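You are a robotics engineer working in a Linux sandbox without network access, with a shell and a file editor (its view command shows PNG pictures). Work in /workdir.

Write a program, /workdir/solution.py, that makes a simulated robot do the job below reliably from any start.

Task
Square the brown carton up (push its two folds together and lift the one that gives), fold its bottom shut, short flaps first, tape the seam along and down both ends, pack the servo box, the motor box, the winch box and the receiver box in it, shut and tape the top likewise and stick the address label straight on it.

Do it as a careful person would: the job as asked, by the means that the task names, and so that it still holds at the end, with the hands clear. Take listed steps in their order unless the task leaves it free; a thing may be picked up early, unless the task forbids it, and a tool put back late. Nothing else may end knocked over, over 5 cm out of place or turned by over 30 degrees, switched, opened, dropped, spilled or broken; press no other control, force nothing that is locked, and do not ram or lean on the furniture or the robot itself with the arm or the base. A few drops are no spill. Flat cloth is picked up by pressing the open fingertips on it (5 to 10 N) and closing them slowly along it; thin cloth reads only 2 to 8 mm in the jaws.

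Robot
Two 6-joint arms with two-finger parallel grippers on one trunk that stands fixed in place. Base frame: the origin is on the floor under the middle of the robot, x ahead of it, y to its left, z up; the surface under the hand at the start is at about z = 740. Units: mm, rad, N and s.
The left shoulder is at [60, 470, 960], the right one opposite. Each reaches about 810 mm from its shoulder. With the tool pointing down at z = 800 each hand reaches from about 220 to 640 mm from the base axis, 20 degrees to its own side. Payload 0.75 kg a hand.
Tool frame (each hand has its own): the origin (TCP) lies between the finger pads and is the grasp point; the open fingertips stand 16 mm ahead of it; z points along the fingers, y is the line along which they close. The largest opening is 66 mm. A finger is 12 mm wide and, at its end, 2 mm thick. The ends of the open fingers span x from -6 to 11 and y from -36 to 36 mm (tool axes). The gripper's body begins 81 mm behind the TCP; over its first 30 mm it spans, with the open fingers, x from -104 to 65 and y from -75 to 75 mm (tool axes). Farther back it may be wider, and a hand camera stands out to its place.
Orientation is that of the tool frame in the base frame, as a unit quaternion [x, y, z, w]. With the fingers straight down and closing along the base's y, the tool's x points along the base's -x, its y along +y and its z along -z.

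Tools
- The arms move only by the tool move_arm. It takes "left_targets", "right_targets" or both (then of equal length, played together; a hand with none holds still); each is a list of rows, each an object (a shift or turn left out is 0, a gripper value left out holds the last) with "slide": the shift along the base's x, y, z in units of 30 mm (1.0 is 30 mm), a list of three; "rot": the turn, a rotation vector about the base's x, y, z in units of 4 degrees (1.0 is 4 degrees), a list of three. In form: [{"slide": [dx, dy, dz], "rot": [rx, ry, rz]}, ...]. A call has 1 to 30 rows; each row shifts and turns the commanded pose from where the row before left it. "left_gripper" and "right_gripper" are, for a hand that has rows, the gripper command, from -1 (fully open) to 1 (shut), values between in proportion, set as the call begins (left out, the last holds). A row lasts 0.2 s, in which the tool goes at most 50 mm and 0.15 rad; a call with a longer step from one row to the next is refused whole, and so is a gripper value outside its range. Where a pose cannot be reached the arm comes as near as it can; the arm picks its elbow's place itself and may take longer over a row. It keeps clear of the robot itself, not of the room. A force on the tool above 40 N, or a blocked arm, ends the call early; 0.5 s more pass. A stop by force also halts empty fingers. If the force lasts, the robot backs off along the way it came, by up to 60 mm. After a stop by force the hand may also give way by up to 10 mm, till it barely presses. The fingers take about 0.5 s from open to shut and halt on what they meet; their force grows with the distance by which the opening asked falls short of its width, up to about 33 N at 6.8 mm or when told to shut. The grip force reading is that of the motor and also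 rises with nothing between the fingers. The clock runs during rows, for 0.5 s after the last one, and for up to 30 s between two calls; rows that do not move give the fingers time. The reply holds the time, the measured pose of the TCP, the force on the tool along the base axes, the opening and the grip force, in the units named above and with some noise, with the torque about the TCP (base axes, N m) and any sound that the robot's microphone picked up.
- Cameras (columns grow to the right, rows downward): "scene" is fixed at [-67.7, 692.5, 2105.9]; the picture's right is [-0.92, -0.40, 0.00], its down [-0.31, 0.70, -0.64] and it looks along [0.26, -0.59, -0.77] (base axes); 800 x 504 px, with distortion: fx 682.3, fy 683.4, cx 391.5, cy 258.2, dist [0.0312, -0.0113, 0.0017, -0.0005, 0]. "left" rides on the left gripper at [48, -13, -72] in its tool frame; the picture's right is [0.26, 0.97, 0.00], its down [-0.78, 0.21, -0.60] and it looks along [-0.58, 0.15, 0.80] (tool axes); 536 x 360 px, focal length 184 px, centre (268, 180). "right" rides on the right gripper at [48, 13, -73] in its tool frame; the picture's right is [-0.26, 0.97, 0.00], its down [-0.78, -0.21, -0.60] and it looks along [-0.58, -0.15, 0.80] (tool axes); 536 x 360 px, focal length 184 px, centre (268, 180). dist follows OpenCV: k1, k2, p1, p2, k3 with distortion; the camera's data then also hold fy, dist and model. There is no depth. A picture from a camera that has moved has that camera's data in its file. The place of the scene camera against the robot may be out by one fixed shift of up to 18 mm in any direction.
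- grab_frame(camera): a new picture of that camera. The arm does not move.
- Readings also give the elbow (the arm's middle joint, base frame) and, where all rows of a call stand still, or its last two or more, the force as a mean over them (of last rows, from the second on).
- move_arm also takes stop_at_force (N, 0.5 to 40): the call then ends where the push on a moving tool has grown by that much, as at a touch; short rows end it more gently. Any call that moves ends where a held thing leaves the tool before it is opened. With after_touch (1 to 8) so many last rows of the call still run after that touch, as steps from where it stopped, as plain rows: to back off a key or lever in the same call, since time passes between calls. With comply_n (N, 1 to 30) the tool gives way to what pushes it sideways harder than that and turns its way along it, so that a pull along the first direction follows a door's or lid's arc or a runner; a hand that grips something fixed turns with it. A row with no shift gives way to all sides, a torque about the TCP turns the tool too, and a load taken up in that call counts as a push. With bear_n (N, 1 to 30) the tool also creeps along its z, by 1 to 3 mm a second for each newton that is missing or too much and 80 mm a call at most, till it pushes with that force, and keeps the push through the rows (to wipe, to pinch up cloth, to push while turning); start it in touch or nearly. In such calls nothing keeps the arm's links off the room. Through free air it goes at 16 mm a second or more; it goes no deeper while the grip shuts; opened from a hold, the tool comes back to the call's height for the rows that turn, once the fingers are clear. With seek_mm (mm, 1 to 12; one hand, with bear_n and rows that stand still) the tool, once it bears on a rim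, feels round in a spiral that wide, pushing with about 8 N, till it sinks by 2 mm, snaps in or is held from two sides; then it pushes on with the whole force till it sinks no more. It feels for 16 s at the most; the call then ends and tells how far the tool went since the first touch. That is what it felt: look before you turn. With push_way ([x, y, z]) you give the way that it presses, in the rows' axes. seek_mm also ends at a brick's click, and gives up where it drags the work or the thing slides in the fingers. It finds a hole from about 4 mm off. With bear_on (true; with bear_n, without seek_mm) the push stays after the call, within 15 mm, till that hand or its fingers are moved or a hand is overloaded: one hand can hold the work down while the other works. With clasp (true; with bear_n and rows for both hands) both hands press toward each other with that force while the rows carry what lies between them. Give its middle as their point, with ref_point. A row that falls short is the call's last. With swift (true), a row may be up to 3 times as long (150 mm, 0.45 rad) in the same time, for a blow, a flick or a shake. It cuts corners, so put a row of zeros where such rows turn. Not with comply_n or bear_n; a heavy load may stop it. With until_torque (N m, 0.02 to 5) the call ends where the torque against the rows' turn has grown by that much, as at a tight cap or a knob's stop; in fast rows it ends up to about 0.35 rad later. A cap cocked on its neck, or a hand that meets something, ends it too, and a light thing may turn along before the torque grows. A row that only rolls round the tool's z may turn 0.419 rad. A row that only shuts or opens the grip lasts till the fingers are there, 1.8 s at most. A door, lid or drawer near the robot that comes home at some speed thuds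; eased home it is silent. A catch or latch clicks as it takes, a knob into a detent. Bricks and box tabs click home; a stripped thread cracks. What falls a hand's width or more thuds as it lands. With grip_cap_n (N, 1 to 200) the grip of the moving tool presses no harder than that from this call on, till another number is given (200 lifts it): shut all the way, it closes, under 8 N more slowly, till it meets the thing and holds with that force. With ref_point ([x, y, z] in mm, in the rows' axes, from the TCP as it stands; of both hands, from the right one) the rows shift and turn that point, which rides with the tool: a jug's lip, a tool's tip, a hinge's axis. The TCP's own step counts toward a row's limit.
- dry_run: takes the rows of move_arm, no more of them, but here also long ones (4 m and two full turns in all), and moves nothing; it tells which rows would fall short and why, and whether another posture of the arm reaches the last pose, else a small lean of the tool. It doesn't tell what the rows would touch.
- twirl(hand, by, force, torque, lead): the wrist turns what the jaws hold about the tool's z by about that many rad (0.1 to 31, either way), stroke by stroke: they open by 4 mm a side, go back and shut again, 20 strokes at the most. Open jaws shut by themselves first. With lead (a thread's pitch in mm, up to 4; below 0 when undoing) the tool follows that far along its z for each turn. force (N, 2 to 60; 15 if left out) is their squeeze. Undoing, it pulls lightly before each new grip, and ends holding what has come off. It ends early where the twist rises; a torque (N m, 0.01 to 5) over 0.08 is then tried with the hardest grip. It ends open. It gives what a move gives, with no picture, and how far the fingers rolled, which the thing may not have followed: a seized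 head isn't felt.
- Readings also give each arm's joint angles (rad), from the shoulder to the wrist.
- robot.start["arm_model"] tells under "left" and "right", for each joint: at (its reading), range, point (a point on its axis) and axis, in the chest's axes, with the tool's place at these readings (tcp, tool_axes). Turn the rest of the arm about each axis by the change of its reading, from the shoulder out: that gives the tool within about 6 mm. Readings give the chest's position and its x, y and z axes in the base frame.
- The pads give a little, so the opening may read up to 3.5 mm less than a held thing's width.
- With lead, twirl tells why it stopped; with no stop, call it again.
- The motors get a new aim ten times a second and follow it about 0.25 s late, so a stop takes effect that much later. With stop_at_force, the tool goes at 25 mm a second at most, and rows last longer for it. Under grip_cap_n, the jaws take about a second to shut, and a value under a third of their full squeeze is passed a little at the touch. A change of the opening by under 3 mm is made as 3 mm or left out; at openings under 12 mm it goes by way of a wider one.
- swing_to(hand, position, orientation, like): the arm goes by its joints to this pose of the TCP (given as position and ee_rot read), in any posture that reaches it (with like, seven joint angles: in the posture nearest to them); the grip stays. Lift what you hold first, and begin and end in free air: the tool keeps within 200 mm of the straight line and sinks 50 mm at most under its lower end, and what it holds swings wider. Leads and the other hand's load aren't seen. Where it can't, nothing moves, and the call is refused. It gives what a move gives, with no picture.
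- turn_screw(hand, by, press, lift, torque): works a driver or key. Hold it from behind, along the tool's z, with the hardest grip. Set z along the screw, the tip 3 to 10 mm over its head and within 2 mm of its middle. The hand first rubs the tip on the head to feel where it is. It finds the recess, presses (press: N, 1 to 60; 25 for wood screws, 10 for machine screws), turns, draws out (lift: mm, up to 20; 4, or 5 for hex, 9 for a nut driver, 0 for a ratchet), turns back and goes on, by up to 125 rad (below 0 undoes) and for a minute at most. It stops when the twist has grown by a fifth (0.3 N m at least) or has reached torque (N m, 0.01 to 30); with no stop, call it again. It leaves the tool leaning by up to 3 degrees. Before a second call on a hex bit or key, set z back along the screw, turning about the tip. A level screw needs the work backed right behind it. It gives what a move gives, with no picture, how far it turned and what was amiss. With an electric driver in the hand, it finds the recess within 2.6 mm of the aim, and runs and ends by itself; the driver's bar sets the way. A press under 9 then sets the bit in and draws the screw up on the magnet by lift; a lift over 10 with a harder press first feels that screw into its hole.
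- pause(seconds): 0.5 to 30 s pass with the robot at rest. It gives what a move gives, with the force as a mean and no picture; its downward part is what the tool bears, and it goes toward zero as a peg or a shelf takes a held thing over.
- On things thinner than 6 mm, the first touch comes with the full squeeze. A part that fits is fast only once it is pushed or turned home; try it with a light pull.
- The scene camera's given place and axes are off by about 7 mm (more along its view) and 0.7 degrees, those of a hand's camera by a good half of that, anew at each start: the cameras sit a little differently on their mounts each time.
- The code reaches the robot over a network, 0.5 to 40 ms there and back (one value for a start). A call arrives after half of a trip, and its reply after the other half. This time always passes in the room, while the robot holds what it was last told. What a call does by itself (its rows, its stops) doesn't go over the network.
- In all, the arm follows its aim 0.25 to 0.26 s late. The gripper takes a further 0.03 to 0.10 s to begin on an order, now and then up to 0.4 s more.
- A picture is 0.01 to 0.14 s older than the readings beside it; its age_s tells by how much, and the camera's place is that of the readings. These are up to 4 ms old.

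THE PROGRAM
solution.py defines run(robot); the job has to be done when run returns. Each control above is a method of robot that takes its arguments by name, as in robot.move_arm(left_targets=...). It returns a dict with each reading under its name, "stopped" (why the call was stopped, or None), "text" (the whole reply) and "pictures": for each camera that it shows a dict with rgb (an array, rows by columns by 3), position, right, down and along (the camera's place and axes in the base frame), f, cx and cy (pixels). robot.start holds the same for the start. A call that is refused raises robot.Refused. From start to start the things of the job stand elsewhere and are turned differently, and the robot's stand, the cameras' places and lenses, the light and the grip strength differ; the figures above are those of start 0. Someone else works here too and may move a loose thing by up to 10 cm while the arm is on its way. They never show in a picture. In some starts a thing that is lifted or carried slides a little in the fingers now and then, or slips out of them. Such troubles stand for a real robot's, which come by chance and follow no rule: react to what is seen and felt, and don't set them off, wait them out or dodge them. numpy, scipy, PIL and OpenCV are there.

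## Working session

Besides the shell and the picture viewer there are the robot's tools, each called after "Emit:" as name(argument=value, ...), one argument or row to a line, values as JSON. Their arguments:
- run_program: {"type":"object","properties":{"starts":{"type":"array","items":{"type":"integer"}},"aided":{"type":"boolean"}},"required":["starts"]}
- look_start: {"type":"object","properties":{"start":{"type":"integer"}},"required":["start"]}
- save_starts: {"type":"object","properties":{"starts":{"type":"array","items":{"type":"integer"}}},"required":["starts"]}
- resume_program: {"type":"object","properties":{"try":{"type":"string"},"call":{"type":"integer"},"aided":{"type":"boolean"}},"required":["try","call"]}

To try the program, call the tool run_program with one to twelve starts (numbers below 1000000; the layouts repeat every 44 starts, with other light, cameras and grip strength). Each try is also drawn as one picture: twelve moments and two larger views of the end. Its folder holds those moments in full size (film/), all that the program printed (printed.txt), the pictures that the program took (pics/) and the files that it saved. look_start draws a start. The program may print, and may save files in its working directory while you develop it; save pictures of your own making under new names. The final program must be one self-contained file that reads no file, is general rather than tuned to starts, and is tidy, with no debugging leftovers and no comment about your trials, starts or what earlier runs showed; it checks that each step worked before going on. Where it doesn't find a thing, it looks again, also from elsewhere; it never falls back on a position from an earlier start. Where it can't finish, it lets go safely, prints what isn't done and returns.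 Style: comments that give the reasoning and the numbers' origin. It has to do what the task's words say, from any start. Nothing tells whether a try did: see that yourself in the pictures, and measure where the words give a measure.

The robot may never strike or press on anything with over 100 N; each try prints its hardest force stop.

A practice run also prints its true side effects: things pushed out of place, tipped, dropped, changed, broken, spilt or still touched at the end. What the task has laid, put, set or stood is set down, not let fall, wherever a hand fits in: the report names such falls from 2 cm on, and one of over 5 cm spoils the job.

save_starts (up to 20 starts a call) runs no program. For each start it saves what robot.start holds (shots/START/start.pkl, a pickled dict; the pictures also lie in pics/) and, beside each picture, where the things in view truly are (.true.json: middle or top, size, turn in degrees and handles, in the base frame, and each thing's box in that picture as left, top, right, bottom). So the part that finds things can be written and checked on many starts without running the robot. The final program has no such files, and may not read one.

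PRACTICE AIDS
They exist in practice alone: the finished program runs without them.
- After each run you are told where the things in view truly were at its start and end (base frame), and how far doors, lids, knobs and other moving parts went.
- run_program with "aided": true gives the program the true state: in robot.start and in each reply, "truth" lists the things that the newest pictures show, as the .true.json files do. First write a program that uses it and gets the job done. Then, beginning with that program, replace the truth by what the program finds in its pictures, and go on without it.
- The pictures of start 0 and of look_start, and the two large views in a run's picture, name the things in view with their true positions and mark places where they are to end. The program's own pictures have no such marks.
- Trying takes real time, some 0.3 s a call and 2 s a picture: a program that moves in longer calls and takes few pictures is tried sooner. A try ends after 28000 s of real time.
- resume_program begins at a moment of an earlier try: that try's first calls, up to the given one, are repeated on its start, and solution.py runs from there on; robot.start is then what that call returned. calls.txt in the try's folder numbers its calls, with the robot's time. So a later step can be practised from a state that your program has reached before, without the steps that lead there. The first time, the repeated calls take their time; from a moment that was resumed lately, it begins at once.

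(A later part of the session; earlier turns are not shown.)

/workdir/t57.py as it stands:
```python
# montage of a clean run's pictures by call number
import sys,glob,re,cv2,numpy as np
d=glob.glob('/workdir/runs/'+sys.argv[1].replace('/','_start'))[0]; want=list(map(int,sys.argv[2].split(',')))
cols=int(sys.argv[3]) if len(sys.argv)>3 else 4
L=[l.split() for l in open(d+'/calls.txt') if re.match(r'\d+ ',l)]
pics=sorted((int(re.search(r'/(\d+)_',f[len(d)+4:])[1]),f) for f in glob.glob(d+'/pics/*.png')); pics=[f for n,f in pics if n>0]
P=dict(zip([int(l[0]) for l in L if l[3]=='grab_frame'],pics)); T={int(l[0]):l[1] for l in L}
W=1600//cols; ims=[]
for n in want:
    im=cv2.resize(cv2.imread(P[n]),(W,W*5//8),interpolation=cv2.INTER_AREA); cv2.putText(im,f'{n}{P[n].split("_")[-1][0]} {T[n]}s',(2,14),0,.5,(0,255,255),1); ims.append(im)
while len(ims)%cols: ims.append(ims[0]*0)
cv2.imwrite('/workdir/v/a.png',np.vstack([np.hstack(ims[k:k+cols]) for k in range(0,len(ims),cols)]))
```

View /workdir/v/a.png

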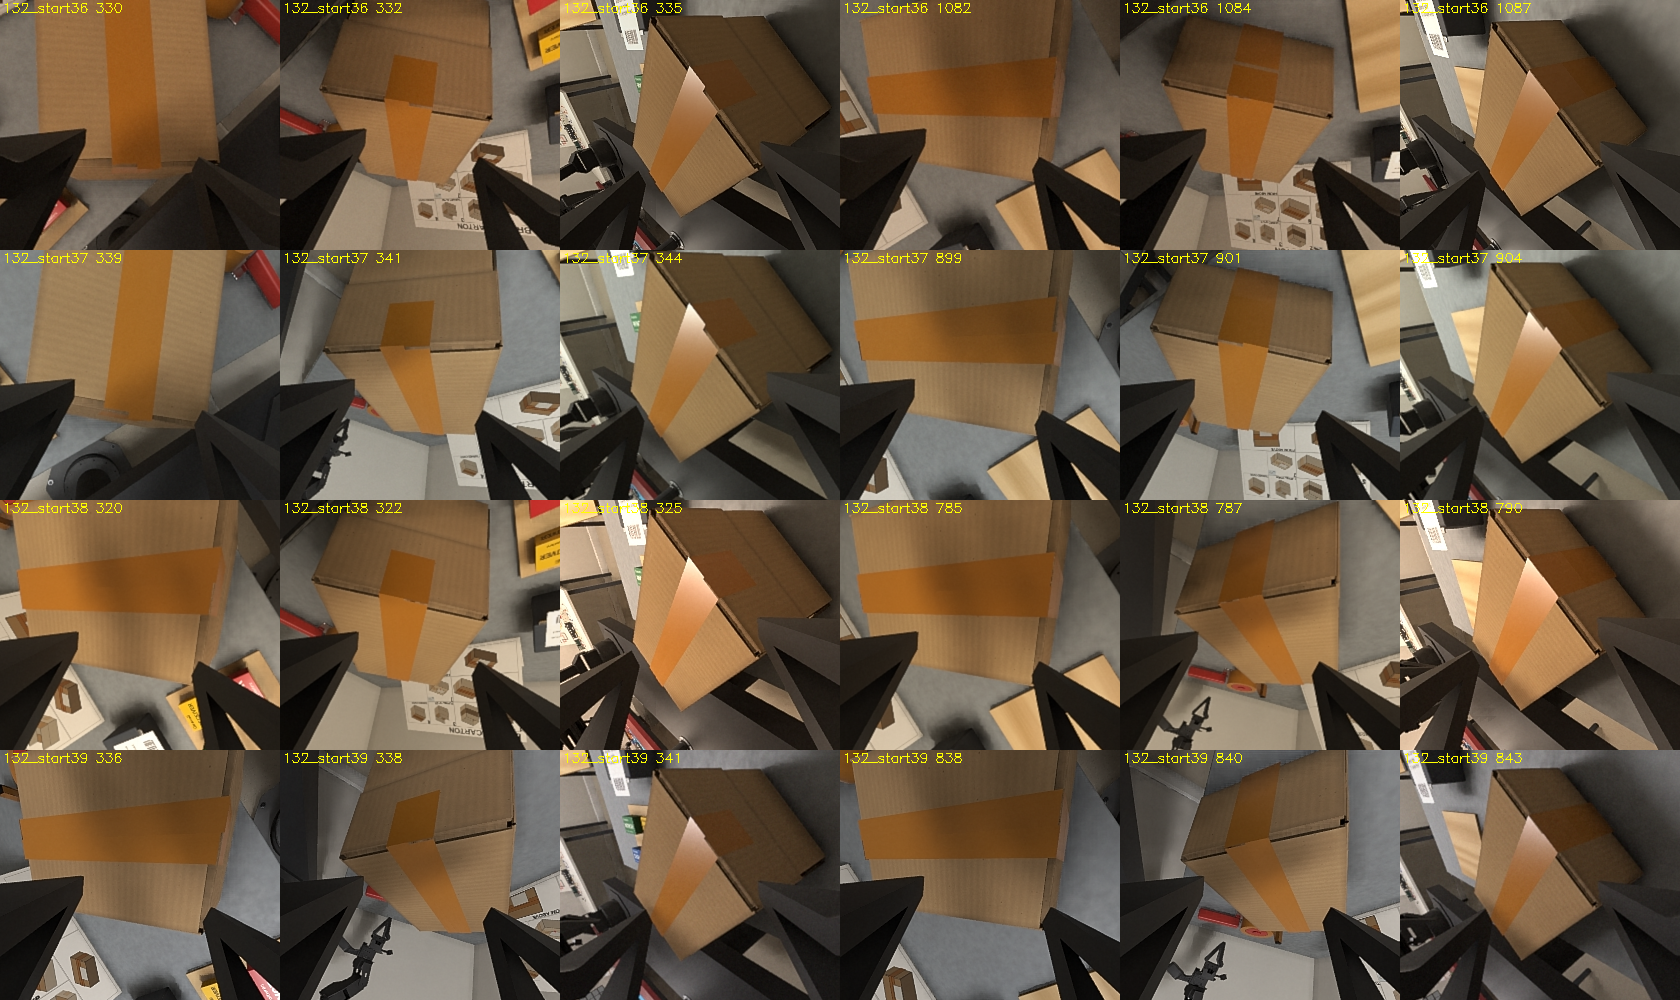

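View /workdir/v/b.png

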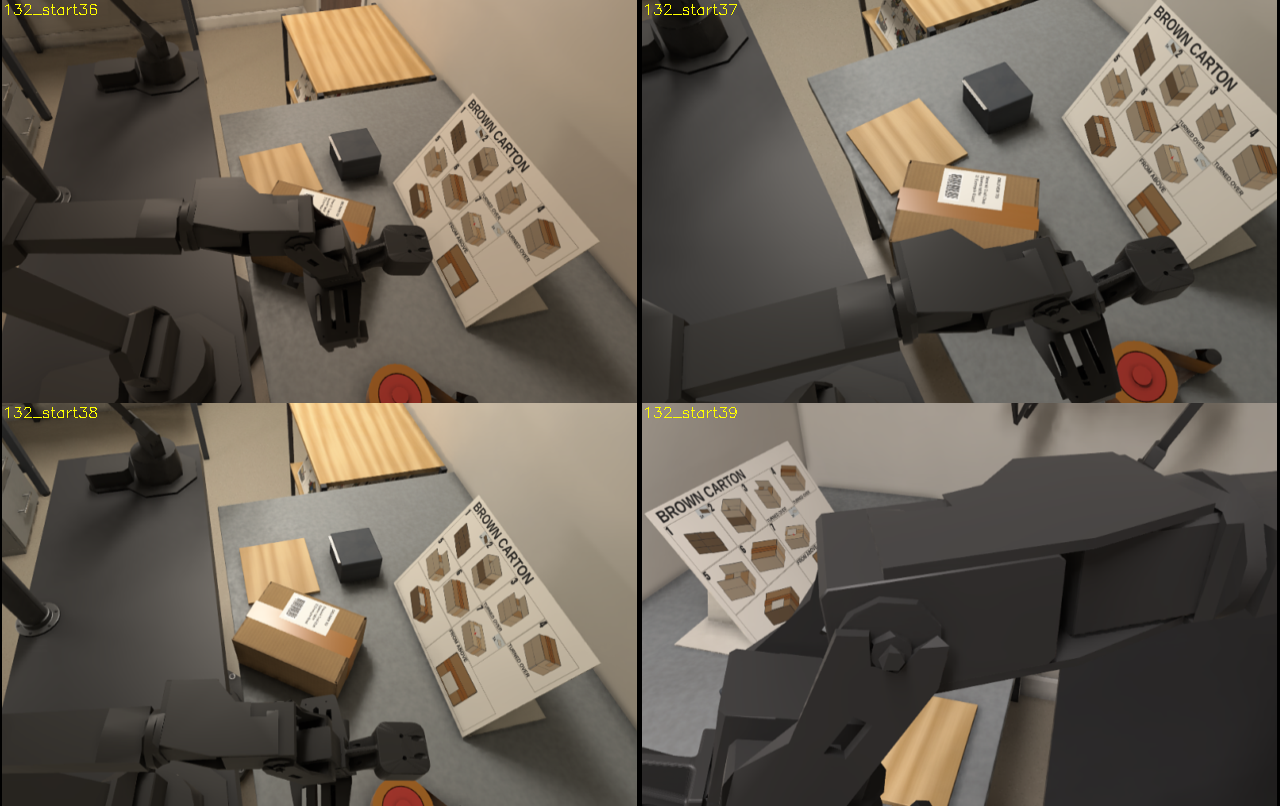

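View /workdir/runs/132_start36/film.png

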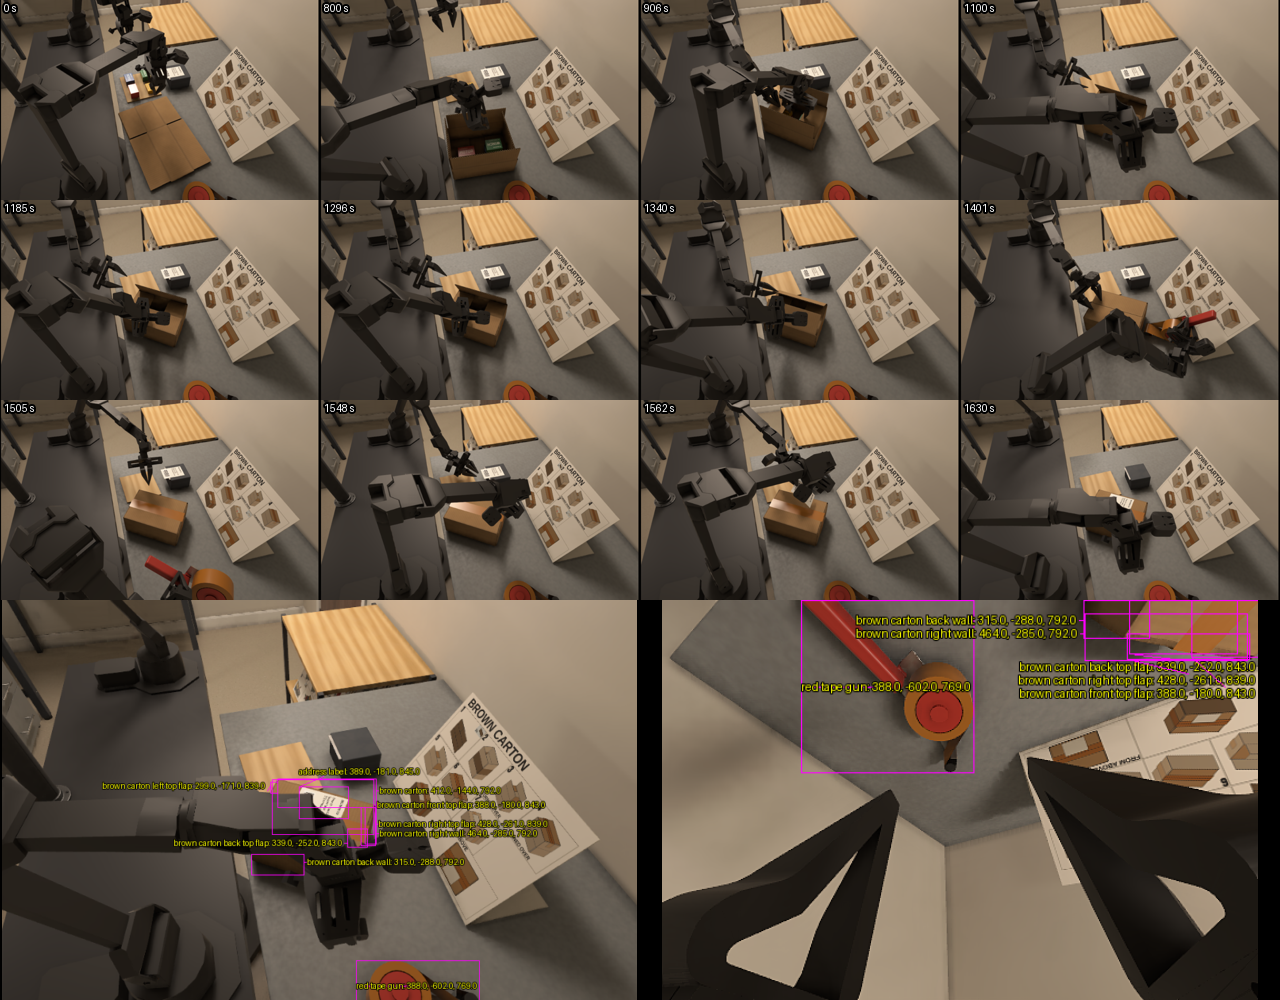

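```bash
cd /workdir && grep -n "has not stayed down" solution.py && cat t56.py | head -30 && sed -n 1,5p runs/132_start36/calls.txt && grep -n -i "stop" runs/132_start36/calls.txt | head
```

```text
2103:            raise Trouble('a flap has not stayed down')
# compact listing of a clean run's calls: moves as counts, pictures by camera with call numbers
import sys,glob,re
d=glob.glob('/workdir/runs/'+sys.argv[1].replace('/','_start'))[0]; a,b=map(int,sys.argv[2:4])
L=[l.split() for l in open(d+'/calls.txt') if re.match(r'\d+ ',l)]
pics=sorted((int(re.search(r'/(\d+)_',f[len(d)+4:])[1]),f) for f in glob.glob(d+'/pics/*.png')); pics=iter([f for n,f in pics if n>0])
out=[];m=0
for l in L:
    n=int(l[0])
    if l[3]=='grab_frame':
        f=next(pics)
        if a<=n<=b:
            if m: out.append(f'[{m}m]'); m=0
            out.append(f'{n}{f.split("_")[-1][0]}')
    elif a<=n<=b:
        m+=1
        if len(l)>4 or l[3]!='move_arm': out.append(f'<{n} {" ".join(l[3:])[:60]}>')
print(' '.join(out))
1 4.6 s move_arm
2 6.9 s move_arm
3 6.9 s grab_frame
4 11.1 s move_arm
5 11.1 s grab_frame
```

```bash
cd /workdir && grep -n "def \|^class " solution.py | sed -n 95,220p
```

```text
608:    def room(self, q):
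612:    def free(self, a, b, need):
618:    def handy(self, q, like):
623:    def way(self, a, b, margin):
627:        def need(q):
650:    def shortened(self, path, need):
658:    def gate(self, a, b, margin):
674:def swing(body, arm, way, step=35.0):
686:def retreat(body, arm, *shifts, step=18.0):
706:def travel(body, arm, goal, blocks, margin=22.0, within=None, step=35.0):
727:def choose(body, arm, options, blocks, work=(), beyond=(), enough=15.0, step=30.0):
764:def possible(plan, cases):
788:def tint(looks):
793:def slope(profile):
797:def part_of(change, expected):
801:class Unknown:
804:    def __init__(self, spread):
808:    def varied(self, function):
821:class Solid:
824:    def __init__(self, corners, paint):
832:def cuboid(low, high, paint):
836:class Thing(Unknown):
839:    def __init__(self, solids, guess, spread=(0,) * 6):
844:    def pose(self):
847:    def poses(self):
850:    def moved(self, motion):
856:def stacked(things):
862:class View:
865:    def __init__(self, picture, grey, camera, unknowns=()):
876:    def frozen(self):
882:    def pixels(self, points, camera=None):
886:    def blank(self, image, points, camera, grow=0):
892:    def hide_balls(self, balls):
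898:    def likeness(self, paint):
908:    def cast(self, things, pixels):
925:def sampled(image, pixels):
933:class Edges:
936:    def __init__(self, view, things, sought, reach):
988:    def keep(self, wanted):
993:    def points(self, R, p):
996:    def place(self, R, p, camera):
1000:    def match(self, place, width):
1010:class Match(namedtuple('Match', 'shown part doubt support')):
1015:    def score(self):
1019:    def sure(self):
1023:    def refuted(self):
1027:def fit(views, things, sought, widths=(8, 4, 2, 1.2)):
1065:def search(views, others, thing, shifts, turns):
1100:def likeliest(views, others, candidates, widths=(8, 4, 2, 1.2), enough=0.9, odd=lambda thing: 0):
1110:def patch(x, y, step):
1116:def drum(middle, radius, low, high, paint):
1121:def centred(size, paint):
1125:def finger(side, width):
1147:class HeldThing(Thing):
1150:    def __init__(self, solids, tool, guess, spread):
1155:    def pose(self):
1159:class CartonThing(Thing):
1166:    def __init__(self, carton, spread=(0,) * 6, shear=0, flaps=None):
1171:    def carton(self):
1176:    def poses(self):
1182:def nominal_mount(hand):
1187:def table_grey(pictures):
1197:class Eyes:
1200:    def __init__(self, body):
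1209:    def error(self, name):
1213:    def shoot(self, name):
1217:    def view(self, name, picture, arms):
1237:    def own_fingers(self, hand, pictures):
1262:def survey(body, eyes):
1277:def calibrate(eyes, shots):
1291:    def add(name, place, shifts, turns):
1312:class Moved(Trouble):
1320:def squared(pose, axis):
1326:class Job:
1329:    def __init__(self, robot):
1347:    def pose(self, name):
1354:    def block(self, name):
1357:    def set_walls(self):
1363:    def room(self, without=()):
1371:    def everything(self):
1374:    def things(self, without=None):
1380:    def begin(self):
1390:    def see(self, camera):
1393:    def glance(self, name):
1402:    def look(self, arm, point, bearings, tilts=(15, 35), distances=(300, 360), gaze=19):
1418:    def guess(self, name, spread, state=None):
1430:    def accept(self, name, thing):
1442:    def odd_flaps(self, carton):
1450:    def track(self, name, views, spread=8, thorough=False):
1455:        def worth(match, thing):
1458:        def consider(states):
1483:    def states(self, name):
1499:    def ground(self, point):
1504:    def landed(self, name, pose):
1509:    def hunt(self, name, views, far, known):
1511:        def landed(thing):
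1514:        def odd(thing):
1528:    def find(self, name, arms=None, spread=8):
1552:    def review(self, views, seen):
1560:    def confirm(self, name, *plans):
1572:    def plan(self, arm, options, keep=None, work=None, **more):
1577:    def enter(self, plan):
1584:    def reach(self, arm, *options, **more):
1587:    def bear(self, arm, force):
1592:    def lift_off(self, arm, aside=0):
1597:    def touch(self, arm):
1603:    def take(self, name, arm, balls, pose):
1608:    def leave(self, name, pose=None):
1612:    def forget(self, name):
1615:    def park(self, arm):
1619:def patient(step):
1621:    def again(*args):
1637:def work_place(job):
1653:def flat_place(job):
1659:def tipping_place(job):
1665:def turning_place(job):
1670:def packing_place(job):
1677:def under_fold(angle, lead, below):
1682:def drag(job, name, plan):
1694:def drag_flat(job, place):
1704:def stand_at_folds(job, plans, places, enough):
1716:def crack_carton(job, force, skew):
1732:    def plans(x):
1769:def open_carton(job):
1783:    def plans(x):
1808:def tumbled(carton, edge, away, place, yaw, steps):
```

```bash
cd /workdir && sed -n 1615,1636p solution.py && sed -n 1960,2260p solution.py
```

```text
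    def park(self, arm):
        travel(self.body, arm, PARKED[arm.hand], self.everything(), step=45)


def patient(step):
    """Begins a step anew when its thing turns out to have moved while the arm was on its way."""
    def again(*args):
        for _ in range(4):
            try:
                return step(*args)
            except Moved:
                pass
        raise Trouble('the work does not stay where it is seen')
    return again

# ---------------------------------------------------------------- places for the work

TURNING_YAW = 10 * RAD       # its ends then point at the two hands
WORK_YAW = 52 * RAD          # the left hand can then hold the carton while the gun goes down either end
PACKING_YAW = 85 * RAD




def on_long(side, angle, reach, along, off=3.0):
    c, s = np.cos(angle * RAD), np.sin(angle * RAD)
    return vec(along, side * (WIDE / 2 - reach * s + off * c), reach * c + off * s)


def folding(job, flap):
    """A flap's angles, from where it is to right in."""
    return np.linspace(min(job.carton.fold(flap), 60), 91, 7)


def short_push(job, line, drift=0):
    """Brings the left hand before the short flap on its side, to push it in along a line of the rim's frame."""
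    K, shorts = job.carton.rim, job.carton.upper_flaps[:2]
    angles = folding(job, shorts[0])
    points = [on_short(-1, angles[0], 64, line, 45)] + [on_short(-1, a, 64 - a / 7, line + drift * min(1, k / 4))
                                                        for k, a in enumerate(angles)]
    return job.reach(job.left, [[placed(TIP, R, K(point)) for point in points]
                                for R in leans((0, -12, -25), (45, 55, 65, 72), (0, 90, 180, 270), K.R)],
                     job.room() + job.carton.blocks(shorts))


def leave_short(job):
    K = job.carton.rim
    retreat(job.body, job.left, K.R @ vec(-15, 0, 20), K.R @ vec(-90, 0, 40), step=14)


@patient
def fold_shorts(job):
    """Pushes the short flaps against each other, and leaves the right jaws as a wedge between their edges.

    Every flap springs back when let go, and the carton slides at a touch. So each push has a
    counter-push, and each flap is held till the next one lies on it.
    """
    body, left, right = job.body, job.left, job.right
    shorts = job.carton.upper_flaps[:2]
    angles = folding(job, shorts[1])
    body.hands({left: 0, right: OPEN})
    line = -9      # as far from the first long flap as the hand's camera allows

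    def pose(point, finger=0, tilt=0):
        K = job.carton.rim
        return placed(TIP - Y * finger, K.R @ rx(tilt * RAD) @ frame(-Z, x=-Y), K(point))

    paths = [[pose(on_short(1, a, reach, line, off), 34, tilt * max(0, 1 - a / 60))
              for a, reach, off in [(angles[0], 110, 30), (angles[0], 68, 30)] + [(a, 68 + a / 15, 3) for a in angles]]
             for tilt in (0, 15, 25)]
    wedge, push = job.confirm('carton', job.reach(right, paths), short_push(job, line))
    body.go(right, wedge[1], step=12, within=2)
    body.move({left: push[1:], right: wedge[2:]}, step=7)
    job.carton = job.carton.folded({flap: np.pi / 2 for flap in shorts})
    # The weaker flap has given first, and the carton has slid that way.
    match = job.track('carton', job.glance('carton'))
    x, _, z = job.carton.rim.local(left.pose(TIP))
    if match.refuted or not -100 < x < -40 or z > 16:
        raise Trouble('the carton has slid from under the fingers')
    body.go(right, *[pose((x, line, z)) for x, z in ((2, -6), (0, -15), (0, -23))], step=5)
    leave_short(job)


@patient
def fold_first_long(job):
    """A push would only slide the carton, so the left hand takes the flap by its end, turns it in and keeps hold."""
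    body, left, right = job.body, job.left, job.right
    flap = job.carton.upper_flaps[2]
    way = sliding(job.carton, work_place(job), WORK_YAW, job.carton.shear)

    def plans(most):
        steps = [carton.rim @ Pose((0, WIDE / 2, 0), rx(max(a, carton.fold(flap)) * RAD))
                 for carton, a in zip(way[:1] * 2 + way + way[-1:], (-30, 19, *np.linspace(38, most, 4), 0.56 * most))]
        grips = [Pose((8 - LONG / 2, 0, 68), ry(slant * RAD) @ frame(X, y=face)) for slant in (0, 12, 24, 36) for face in (Y, -Y)]
        return job.plan(left, [[steps[0] @ grip @ Pose((0, 0, -48))] + [step @ grip for step in steps] for grip in grips]), most

    # From 38 degrees on it holds the short flaps, and the carton is drawn back to its place. At 68 the lower
    # finger meets them; next to the stand the hand cannot go that far.
    body.hands({left: 36})
    plan, most = max(possible(plans, (68, 58, 50, 44)), key=lambda found: min(found[0].room, 2))
    path, = job.confirm('carton', job.enter(plan))
    body.go(left, path[1], step=8, within=2)
    pinch_flaps(job, left)
    body.push(left, path[2:4], step=7)
    if right.pose.p[2] < job.carton.rim.p[2] + 20:
        body.go(right, right.pose.shifted(Z * 140), step=15, grips={right: 56})
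    body.push(left, path[4:-1], step=7)
    job.carton = way[-1].folded({flap: (most - 3) * RAD})
    return path[-1]


@patient
def fold_second_long(job):
    """The upper right finger folds the last flap and stays on it; the lower one backs the wall.

    The push moves the carton, by which the finger would come ever lower on the flap and push ever
    harder. So it stays high as long as it can, and the left hand pushes back.
    """
    body, left, right = job.body, job.left, job.right
    K, flap = job.carton.rim, job.carton.upper_flaps[3]
    angles, paths = folding(job, flap), []
    for R in leans((90, 105, 120), (26, 32), (90, 270), K.R):
        across = R[:, 1] * np.sign(R[2, 1]) * OPEN
        last = across @ K.R[:, 1] - CARD
        # The lower finger passes the crease 12 mm off, or it would land on it, and only then comes in to the wall.
        reaches = np.interp(angles, (0, 30, 45, 60, 75, 91), (73, 71, last + 13, last - 3, last - 9, last))
        points = [on_long(-1, angles[0], reaches[0] - 4, -45, 35)] + [on_long(-1, a, r, -45) for a, r in zip(angles, reaches)]
        paths.append([placed(TIP, R, K(point) - across / 2) for point in points])
    body.hands({right: OPEN})
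    path, = job.confirm('carton', job.reach(right, paths, job.room() + job.carton.blocks([flap])))
    forces = np.interp(angles - angles[0], (0, 15, 50, 85), (0, 5, 5, 0)) * np.cos(angles[0] * RAD)
    holds = [left.braced(left.goal, -K.R[:, 1] * force) for force in forces]
    for part in (slice(4), slice(4, None)):
        if body.move({left: holds[part], right: path[1:][part]}, press=body.arms, step=7):
            raise Trouble('the hands were stopped at the last flap')
    job.bear(right, 14)
    job.carton = job.carton.folded({flap: np.pi / 2})


@patient
def hold_seam(job):
    """One left finger folds the first long flap right down; the other lands on the second one."""
    body, left, right = job.body, job.left, job.right
    K, flap = job.carton.rim, job.carton.upper_flaps[2]
    angles, paths = folding(job, flap), []
    for R in leans((0, -12, -24), (35, 45, 55, 65), (0, 180), K.R):
        across = R[:, 1] * np.sign(R[:, 1] @ K.R[:, 1]) * 62
        x = -97 + across @ K.R[:, 0]
        points = [on_long(1, angles[0], 66, x, 24)] + [on_long(1, a, np.interp(a, (30, 91), (68, 56)), x, 5) for a in angles]
        paths.append([placed(TIP, R, K(point) - across / 2) for point in points])
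    body.hands({left: 60})
    hold, = job.confirm('carton', job.reach(left, paths, job.room() + job.carton.blocks([flap])))
    body.push(left, hold[1:], step=7)
    job.bear(left, 19)
    if right.bearing:
        job.lift_off(right, K.R[:, 1] * -14)
        retreat(body, right, K.R @ vec(30, -40, 80))
    job.carton = job.carton.folded({flap: np.pi / 2})


def fold_shut(job):
    """Short flaps first, then the long ones; the left hand stays on the seam."""
    def check(free, *least):
        job.find('carton', [free])
        if any(job.carton.fold(flap) < angle for flap, angle in zip(job.carton.upper_flaps[2:], least)):
            raise Trouble('a flap has not stayed down')

    first, second = job.carton.upper_flaps[2:]
    if max(job.carton.fold(first), job.carton.fold(second)) < 22:
        fold_shorts(job)
    if min(job.carton.fold(first), job.carton.fold(second)) < 80:
        eased = fold_first_long(job)
        check(job.right, 33)
        fold_second_long(job)
        job.body.go(job.left, eased, step=7)
        leave_flaps(job, job.left)
        job.carton = job.carton.folded({first: 0.55 * job.carton.folds[first]})
        check(job.left, 0, 75)
    hold_seam(job)
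    check(job.right, 80, 80)


# ---------------------------------------------------------------- taping

ROLLER = vec(141.5, -50.5, 0)
GUN_BALLS = np.array([(x, -18, 0, 22) for x in (-135, -100, -65, -30)]
                     + [(40, 7, 0, 58), (100, -40, 0, 30), (135, -45, 0, 28)], float)
SLANT = 12
END, TOP = LONG / 2 + CARD + 12, 14.5      # where the roller's middle is when it touches an end wall or the top


def gun_grip(slant, cant=0):
    """At the root of the handle, next to the gun's weight. The fingers meet its lower edges, and it swivels about these.

    With the fingers slanted away from the roller, the wrist stays well bent along the seam.
    """
    return placed((2, 0, 12), rx(cant * RAD) @ ry(slant * RAD) @ DOWN @ rz(np.pi), (-47.5, -18.7, -14))


def gun_way(job, gun, held):
    """The ways up with the lying gun and down again; `held` is the hand's pose on the gun in the air.

    Lifted flat, the gun would swivel in the jaws under its weight. So it is first rolled on to its
    edge, with its nose on the table, which also sets the slant. The wrist is already turned over as
    for taping; it reaches the handle only with the fingers pointing forward.
    """
    right, nose = job.right, ROLLER - (0, 12, 26)
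    room, loaded = Blocks(job.carton.blocks() + [job.wall]), right.holding(GUN_BALLS, held.inv())
    for most, aside, cant, slant, yaw, drag in product((70, 59), (25, 65, 105), (0, 4, 8, 12), (-12, -20, -5), (-25, -40), (0, 70, 140)):
        grip = gun @ gun_grip(slant, cant)
        way = [grip @ Pose((0, 0, -60)), grip]
        for roll, moved, slanted in ((cant, 0, 0), (20, 0.3, 0.1), (35, 0.7, 0.5), (46, 1, 1), (58, 1, 1), (most, 1, 1)):
            # The handle rises as the hand comes level, to keep that off the table.
            R = rz(moved * (yaw * RAD - gun.yaw)) @ gun.R @ ry(max(4 * moved, roll - 55) * RAD) @ rx(roll * RAD)
            hand = gun_grip(slant).toward(held, slanted)
            at = vec(*grip.p[:2], TABLE + 3) + moved * vec(-drag, aside, 0) + Z * (R @ (hand.p - nose))[2]
            way.append(Pose(at, R @ hand.R))
        way.append(way[-1].shifted(Z * 130))
        track = right.traced(right.inverse(way[0])[1], between(way))
        if (track and min(map(joint_room, track)) > 0.12 and max(q[4] for q in track) < -0.4 and min(map(right.slack, way)) > 18
                and min(room.clearance(loaded.balls(q)) for q in track[3:]) > -job.leeway):
            return Plan(right, way, track[0], 0), Plan(right, way[::-1], track[-1], 0)
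    raise Trouble('the right hand does not reach the tape gun')


def gun_at(job, place):
    return max(np.divide(job.pose('tape gun').gap(place), (25, 15 * RAD))) < 1


@patient
def take_gun(job):
    body, right, gun = job.body, job.right, job.pose('tape gun')
    body.hands({right: OPEN})
    path, = job.confirm('tape gun', job.enter(gun_way(job, gun, gun_grip(SLANT))[0]))
    body.go(right, path[1], step=10, within=2, grips={right: 56})
    body.go(right, path[2], step=3, grips={right: 0}, rest=3)
    if not 17 < right.width < 27:
        raise Trouble('the tape gun is not in the jaws')
    # Its place stays the same from strip to strip, unless someone has moved it.
    job.origin.setdefault('tape gun', job.home['tape gun'] if gun_at(job, job.home['tape gun']) else job.pose('tape gun'))
    job.take('tape gun', right, GUN_BALLS, gun_grip(SLANT).inv())
    body.carry(right, path[3:-1], step=7)
    body.carry(right, path[-1:], step=12)
    job.track('tape gun', job.glance('tape gun'), 10)


def put_gun_back(job):
    """Sets the gun down the way that it was taken up. It may have slid in the jaws, so it is looked at on the way."""
    body, right, place = job.body, job.right, job.origin['tape gun']
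    for _ in range(2):
        job.track('tape gun', job.glance('tape gun'), 10)
        path = job.enter(gun_way(job, place, job.held['tape gun'][1].inv())[1]).path
    body.carry(right, path[1:2], step=10)
    body.push(right, path[2:-2], step=7)
    body.go(right, path[-2], step=2, grips={right: 40}, rest=2)
    job.leave('tape gun', place)
    body.go(right, path[-1].shifted(Z * 30), step=12, grips={right: 56})


def return_gun(job):
    take_gun(job)
    put_gun_back(job)


def aimed(job, angle, x, z):
    """The tool's pose with the roller at (x, z) of the rim, and the gun pointing `angle` down from the seam."""
    K = job.carton.rim
    return placed(ROLLER, K.R @ ry(angle * RAD) @ rx(np.pi / 2), K([x, 0, z])) @ job.held['tape gun'][1].inv()


def tape_plan(job):
    """The way up to the right end; from farther off it may be too tight by the leaflet."""
    way = [aimed(job, *stop) for stop in ((130, END + 14, -66), (130, END, TOP), (86, 100, TOP),
                                          (86, -END, TOP), (30, -END, 0), (30, -END, -45))]
    plan = job.plan(job.right, [[aimed(job, 130, END + gap, -66), way[0]] for gap in (42, 30, 18)], beyond=way[1:], enough=6)
    if min(abs(q[4]) for q in job.right.traced(plan.posture, between(plan.path + way[1:])) or [[0] * 6]) < 0.25:
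        raise Trouble('the wrist would come straight along the seam')
    return plan


def twist_of(pried):
    """By how many degrees the gun is twisted in the jaws, when its handle has pried them so much further open."""
    return np.interp(pried, (0, 0.8, 2.9, 6.5), (0, 4.5, 12, 22))


def sight_gun(job):
    views = [job.see(camera) for camera in ('scene', 'left', 'right')]
    job.track('carton', views, 4)
    job.track('tape gun', views, 8)


def run_tape(job):
    """One strip: up the right end, along the seam and down the left end. A stop is the gun's angle and the roller's x and z."""
    body, left, right = job.body, job.left, job.right
    plain, aside, deeper = right.width, 0, 0
    # The twist at which the roller pushes hard enough; a weak grip gives much more.
    enough = np.interp(right.squeeze, (22, 26, 31), (21, 14, 7.5))

    def roll(stop, twist=0, depth=0, **options):
        """Gives what was heard. The push takes the soft arm off the seam by some 10 mm, which is made up for."""
        nonlocal aside
        K, pose = job.carton.rim, aimed(job, *stop)
        pose = Pose(pose.p + K.R @ vec(depth, -aside, 0), turn(-twist * RAD * K.R[:, 1]) @ pose.R)
        body.push(right, [pose] * options.pop('rows', 1), **options)
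        aside = np.clip(aside + K.local(job.pose('tape gun')(ROLLER))[1], -16, 16)
        return body.reply.get('heard', '')

    def on_top(x, force, rows=1):
        if twist_of(right.width - plain) > 10:
            raise Trouble('the roller has jammed')
        return roll((86, x, TOP), rows=rows, step=7, bear_n=force, push_way=[0, 0, -1])

    def on_end(side, angle, z, twist=enough):
        """Sideways the joints' friction hides the push. But held aslant, the gun twists in the jaws like a spring, which sets it.

        A degree of twist is 2 mm at the roller.
        """
        nonlocal deeper
        heard = roll((angle, side * END, z), -side * twist, -side * deeper, step=3)
        deeper = np.clip(deeper + 1.5 * (twist - twist_of(right.width - plain)), -8, 16)
        return heard

    def free(*stops):
```

```bash
cd /workdir && python t56.py 132/36 640 1000; awk 'NR%25==0' runs/132_start36/calls.txt | sed -n 24,42p
```

```text
[4m] 644s 645l 646r [3m] 650s 651l 652r [7m] 660s 661l 662r [5m] 668s 669l 670r [2m] 673r [2m] 676s 677l 678r [6m] 685s 686l 687r [6m] 694s [1m] 696r [6m] 703s 704l 705r [5m] 711s 712l 713r [2m] 716s 717l 718r [6m] 725s 726l 727r [6m] 734s 735r [5m] 741s 742l 743r [4m] 748s 749l 750r [1m] 752r [3m] 756s 757l 758r [6m] 765s 766l 767r [6m] 774s 775r [4m] 780s 781l 782r [4m] 787s 788l 789r [1m] 791r [6m] 798s 799l 800r [6m] 807s 808l 809r [6m] 816s 817r [4m] 822s 823l 824r [4m] 829s 830l 831r [1m] 833r [4m] 838s 839l 840r [6m] 847s 848l 849r [6m] 856s 857r [4m] 862s 863l 864r [5m] 870s 871l 872r [1m] 874r [2m] 877s 878l 879r [6m] 886s 887l 888r [6m] 895s 896r [6m] 903s 904l 905r [4m] 910s 911l 912r [1m] 914r [1m] 916s 917l 918r [6m] 925s 926l 927r [6m] 934s 935r [5m] 941s 942l 943r [4m] 948s 949l 950r [1m] 952r [3m] 956s 957l 958r [6m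] 965s 966l 967r [2m] 970s 971l 972r [6m] 979s 980l 981r <983 swing_to> [3m] 985s 986l 987r [6m] 994s 995l 996r [2m] 999s 1000l
600 851.7 s grab_frame
625 872.3 s grab_frame
650 906.3 s grab_frame
675 943.1 s move_arm
700 987.5 s move_arm
725 1012.5 s grab_frame
750 1048.7 s grab_frame
775 1087.1 s grab_frame
800 1117.3 s grab_frame
825 1159.5 s move_arm
850 1187.5 s move_arm
875 1228.2 s move_arm
900 1268.6 s move_arm
925 1295.6 s grab_frame
950 1331.1 s grab_frame
975 1365.1 s move_arm
1000 1400.9 s grab_frame
1025 1435.1 s move_arm
1050 1482.6 s move_arm
```

```bash
cd /workdir && python t57.py 132/36 676,685,694,696,703,711,716,725,734,741,748,752,956,965,970,979 4
```

```text
(no output)
```

View /workdir/v/a.png

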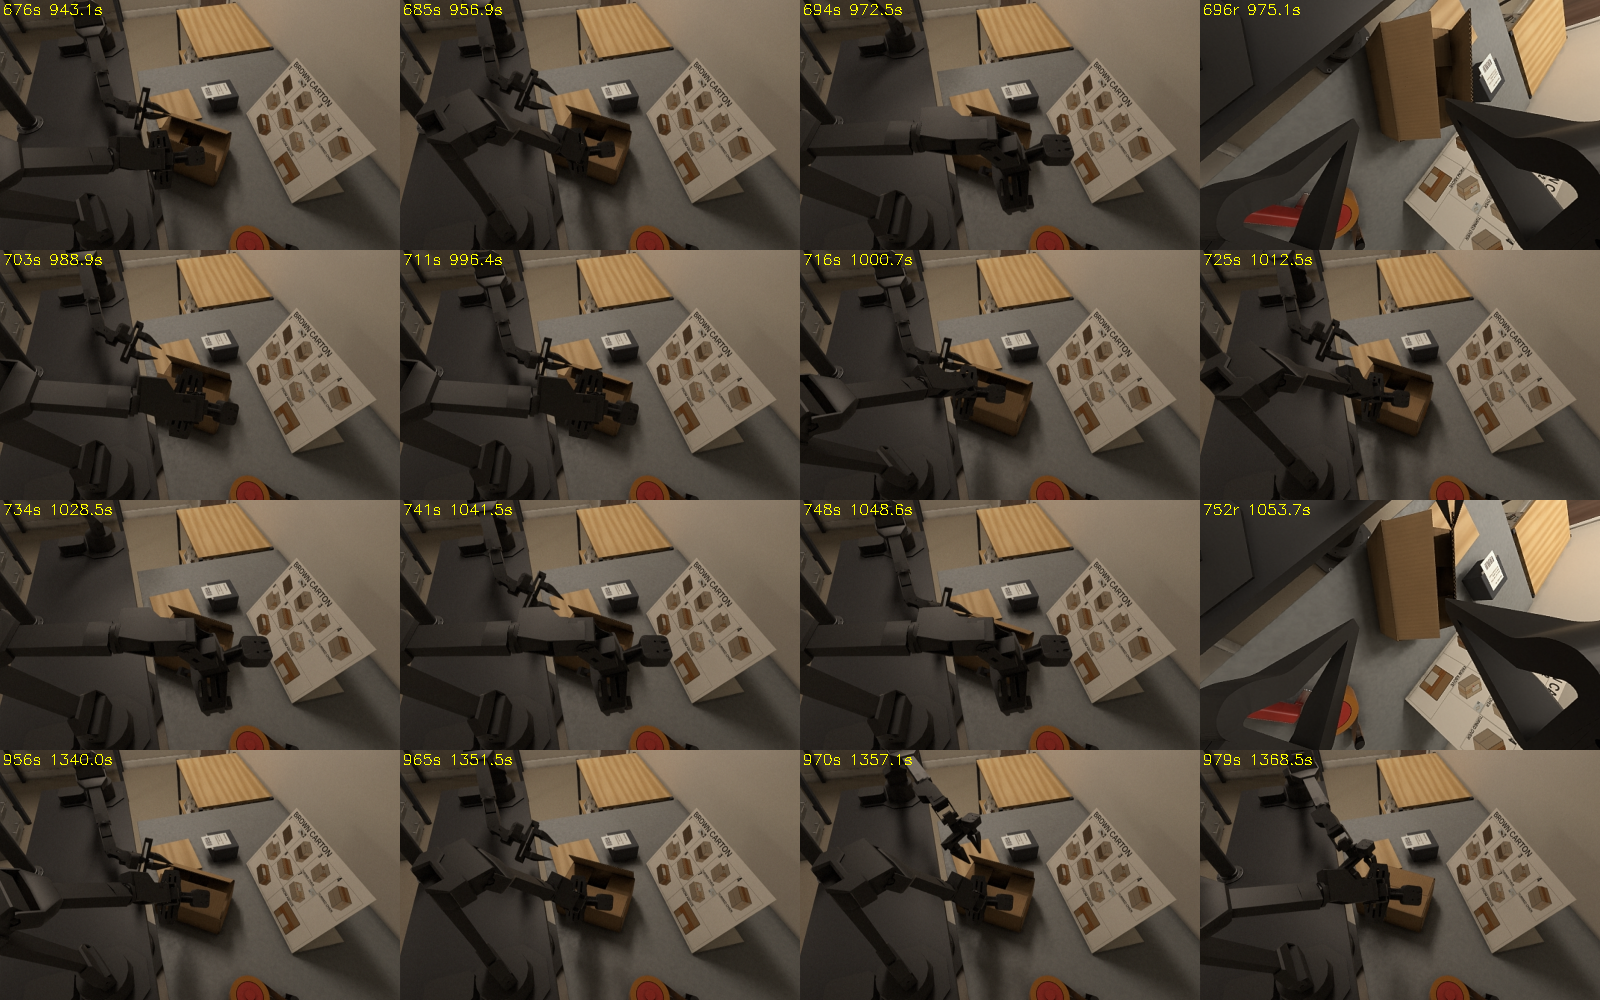

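```bash
cd /workdir && sed -n 2770,2924p solution.py
```

```text
        return retreat(body, arm, Z * 50)
    if name and arm.width < max(10, arm.asked + 1.5):
        pose = job.pose(name)
        job.leave(name, Pose((*pose.p[:2], job.origin[name].p[2]), job.origin[name].R))
    if name in job.held:
        retreat(body, arm, Z * 120)
        put_box_back(job, name) if name in GOODS else put_gun_back(job)
    elif arm.pose.p[2] < TABLE + 300:
        if arm.width > arm.asked + 0.7:
            body.grip(arm, min(OPEN, arm.width + 20))
        retreat(body, arm, -55 * arm.pose.R[:, 2], Z * 70)


def free_hands(job):
    """Takes both hands out of the work and out of each other's way, as far as that can be done."""
    for action, arm in product((let_go, Job.park), (job.right, job.left)):
        for _ in range(3):
            try:
                action(job, arm)
                break
            except FAULTS:
                pass


def pursue(job, next_step):
    """Does the step that the state of things calls for, and looks again, till there is none."""
    tried = Counter()
    while max(tried.values(), default=0) < 9:
        step = next_step
        try:
            step, *args = next_step(job, tried) or [None]
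            if not step:
                return
            step(job, *args)
            job.leeway = 3
        except FAULTS as trouble:
            print('Once more, as %s.' % trouble)
            job.leeway += 1.5
            free_hands(job)
        tried[step] += 1
    raise Trouble('one of its steps fails again and again')


def surveying(job, tried):
    if not job.carton:
        return (Job.begin,)
    while job.unsure:
        job.find(job.unsure[-1])
        job.unsure.pop()
    job.home = dict(job.places)


def seen_carton(job):
    job.find('carton')
    return job.carton


def opening(job, tried):
    carton = seen_carton(job)
    # Where it lies may be what two tries have failed for.
    if (not carton.up and carton.shear < 40 * RAD and max(tried[crack_carton], tried[open_carton]) > 2 * tried[drag_flat] + 1
            and not carton.near(flat_place(job), 0, 30, 10)):
        return drag_flat, flat_place(job)
    if carton.shear < (6.5 if tried[open_carton] >= tried[crack_carton] else 4.2) * RAD:
        return (crack_carton, *((21, 0), (23, -3), (18, 2), (26, 0))[tried[crack_carton] % 4])
    if not carton.up:
        return (open_carton,) if carton.shear < 40 * RAD else (tip_up, 'bottom', tipping_place(job), TURNING_YAW)


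def shutting(job, tried):
    if 'tape gun' in job.origin:
        job.find('tape gun', [job.right])
        if not gun_at(job, job.origin['tape gun']) and tried[return_gun] < 3:
            return (return_gun,)
        del job.origin['tape gun']
    carton, place = seen_carton(job), work_place(job)
    if not carton.up:
        return (tip_up, 'top', place, WORK_YAW) if job.taped else opening(job, tried)
    if job.unchecked:
        return (check_tape,)
    if carton.up in job.sealed:
        return None
    if carton.up in job.taped and tried[check_tape] > 3:      # a fifth strip would not do what four have not done
        return print('The tape on the carton\'s %s could not be seen to be whole.' % carton.up)
    folds = [carton.fold(flap) for flap in carton.upper_flaps]
    if max(folds[2:]) > 22:
        there = carton.near(place, WORK_YAW, 22, 7) or tried[slide_shut] > 1
        return (shut_and_tape,) if there else (slide_shut, place, WORK_YAW, tried[slide_shut])
    if not job.taped and (not tried[square_up] or max(folds[:2]) < 15 or min(folds[:2]) < -8 or carton.shear < 76 * RAD):
        return square_up if carton.near(place, WORK_YAW, 60, 25) else shift_carton, place, WORK_YAW
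    if carton.near(place, WORK_YAW, *((20, 6) if tried[shift_carton] < 3 else (30, 9))):
        return (shut_and_tape,)
    return shift_carton, place, WORK_YAW


def turning_over(job, tried):
    carton, place = seen_carton(job), turning_place(job)
    if carton.up == 'bottom':
        there = carton.near(place, TURNING_YAW, 30, 10) or tried[slide_shut] > 2 + 2 * tried[lay_down]
        return (lay_down, place + (15, 0)) if there else (slide_shut, place, TURNING_YAW, tried[slide_shut])
    if not carton.up:
        return tip_up, 'top', packing_place(job), PACKING_YAW
    if not carton.near(packing_place(job), PACKING_YAW, 25, 10):
        return shift_carton, packing_place(job), PACKING_YAW


def packing(name):
    def next_step(job, tried):
        if name in job.held:
            return put_box_back, name
        find_box(job, name)
        if not job.carton.encloses(job.pose(name).p):
            if not job.carton.near(packing_place(job), PACKING_YAW, 45, 20) and tried[shift_carton] < 2:
                return shift_carton, packing_place(job), PACKING_YAW
            cramped = finger_room(job, name, job.block(name)) < 2 and tried[make_room] <= tried[pack_box] + 1
            return make_room if cramped else pack_box, name
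        job.track('carton', job.glance('carton'), 6)
        job.packed[name] = job.carton.pose.inv() @ job.places.pop(name)
    return next_step


def labelling(job, tried):
    carton, place = seen_carton(job), work_place(job)
    if 'loose label' in job.held:
        return (stick_label,)
    if 'label' not in job.packed:
        if not carton.near(place, WORK_YAW, *((15, 6) if tried[take_label] else (35, 14))) and tried[slide_shut] < 3:
            return slide_shut, place, WORK_YAW, tried[slide_shut]
        job.find('feeder')
        return (take_label,)
    K = label_place(job)
    views = [job.look(job.right, K.p, (60, 100, 140), (10, 30), (220, 280)), job.see('scene')]
    job.track('carton', views, 3)
    # A part that still stands up does not show where it would lie.
    if job.track('label', views).part < 0.85 and tried[press_on] < 2:
        return press_on, (1, 0, -1)
    off, askew = label_place(job).gap(job.pose('label'))
    print('The label lies %.0f mm from the middle of its flap and %.0f degrees from straight.' % (off, askew / RAD))


STAGES = ([('find the things', surveying), ('open the carton', opening), ('square it up, shut and tape its bottom', shutting),
           ('turn it over', turning_over)] + [('pack the ' + name, packing(name)) for name in GOODS]
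          + [('shut and tape its top', shutting), ('stick the label on', labelling)])


def run(robot):
    job, stages = Job(robot), list(STAGES)
    try:
        while stages:
            pursue(job, stages[0][1])
            del stages[0]
    except Trouble as trouble:
        print('Stopped, as %s. Not done: %s.' % (trouble, '; '.join(what for what, _ in stages)))
    free_hands(job)
    job.body.hands({arm: OPEN for arm in job.body.arms})
```

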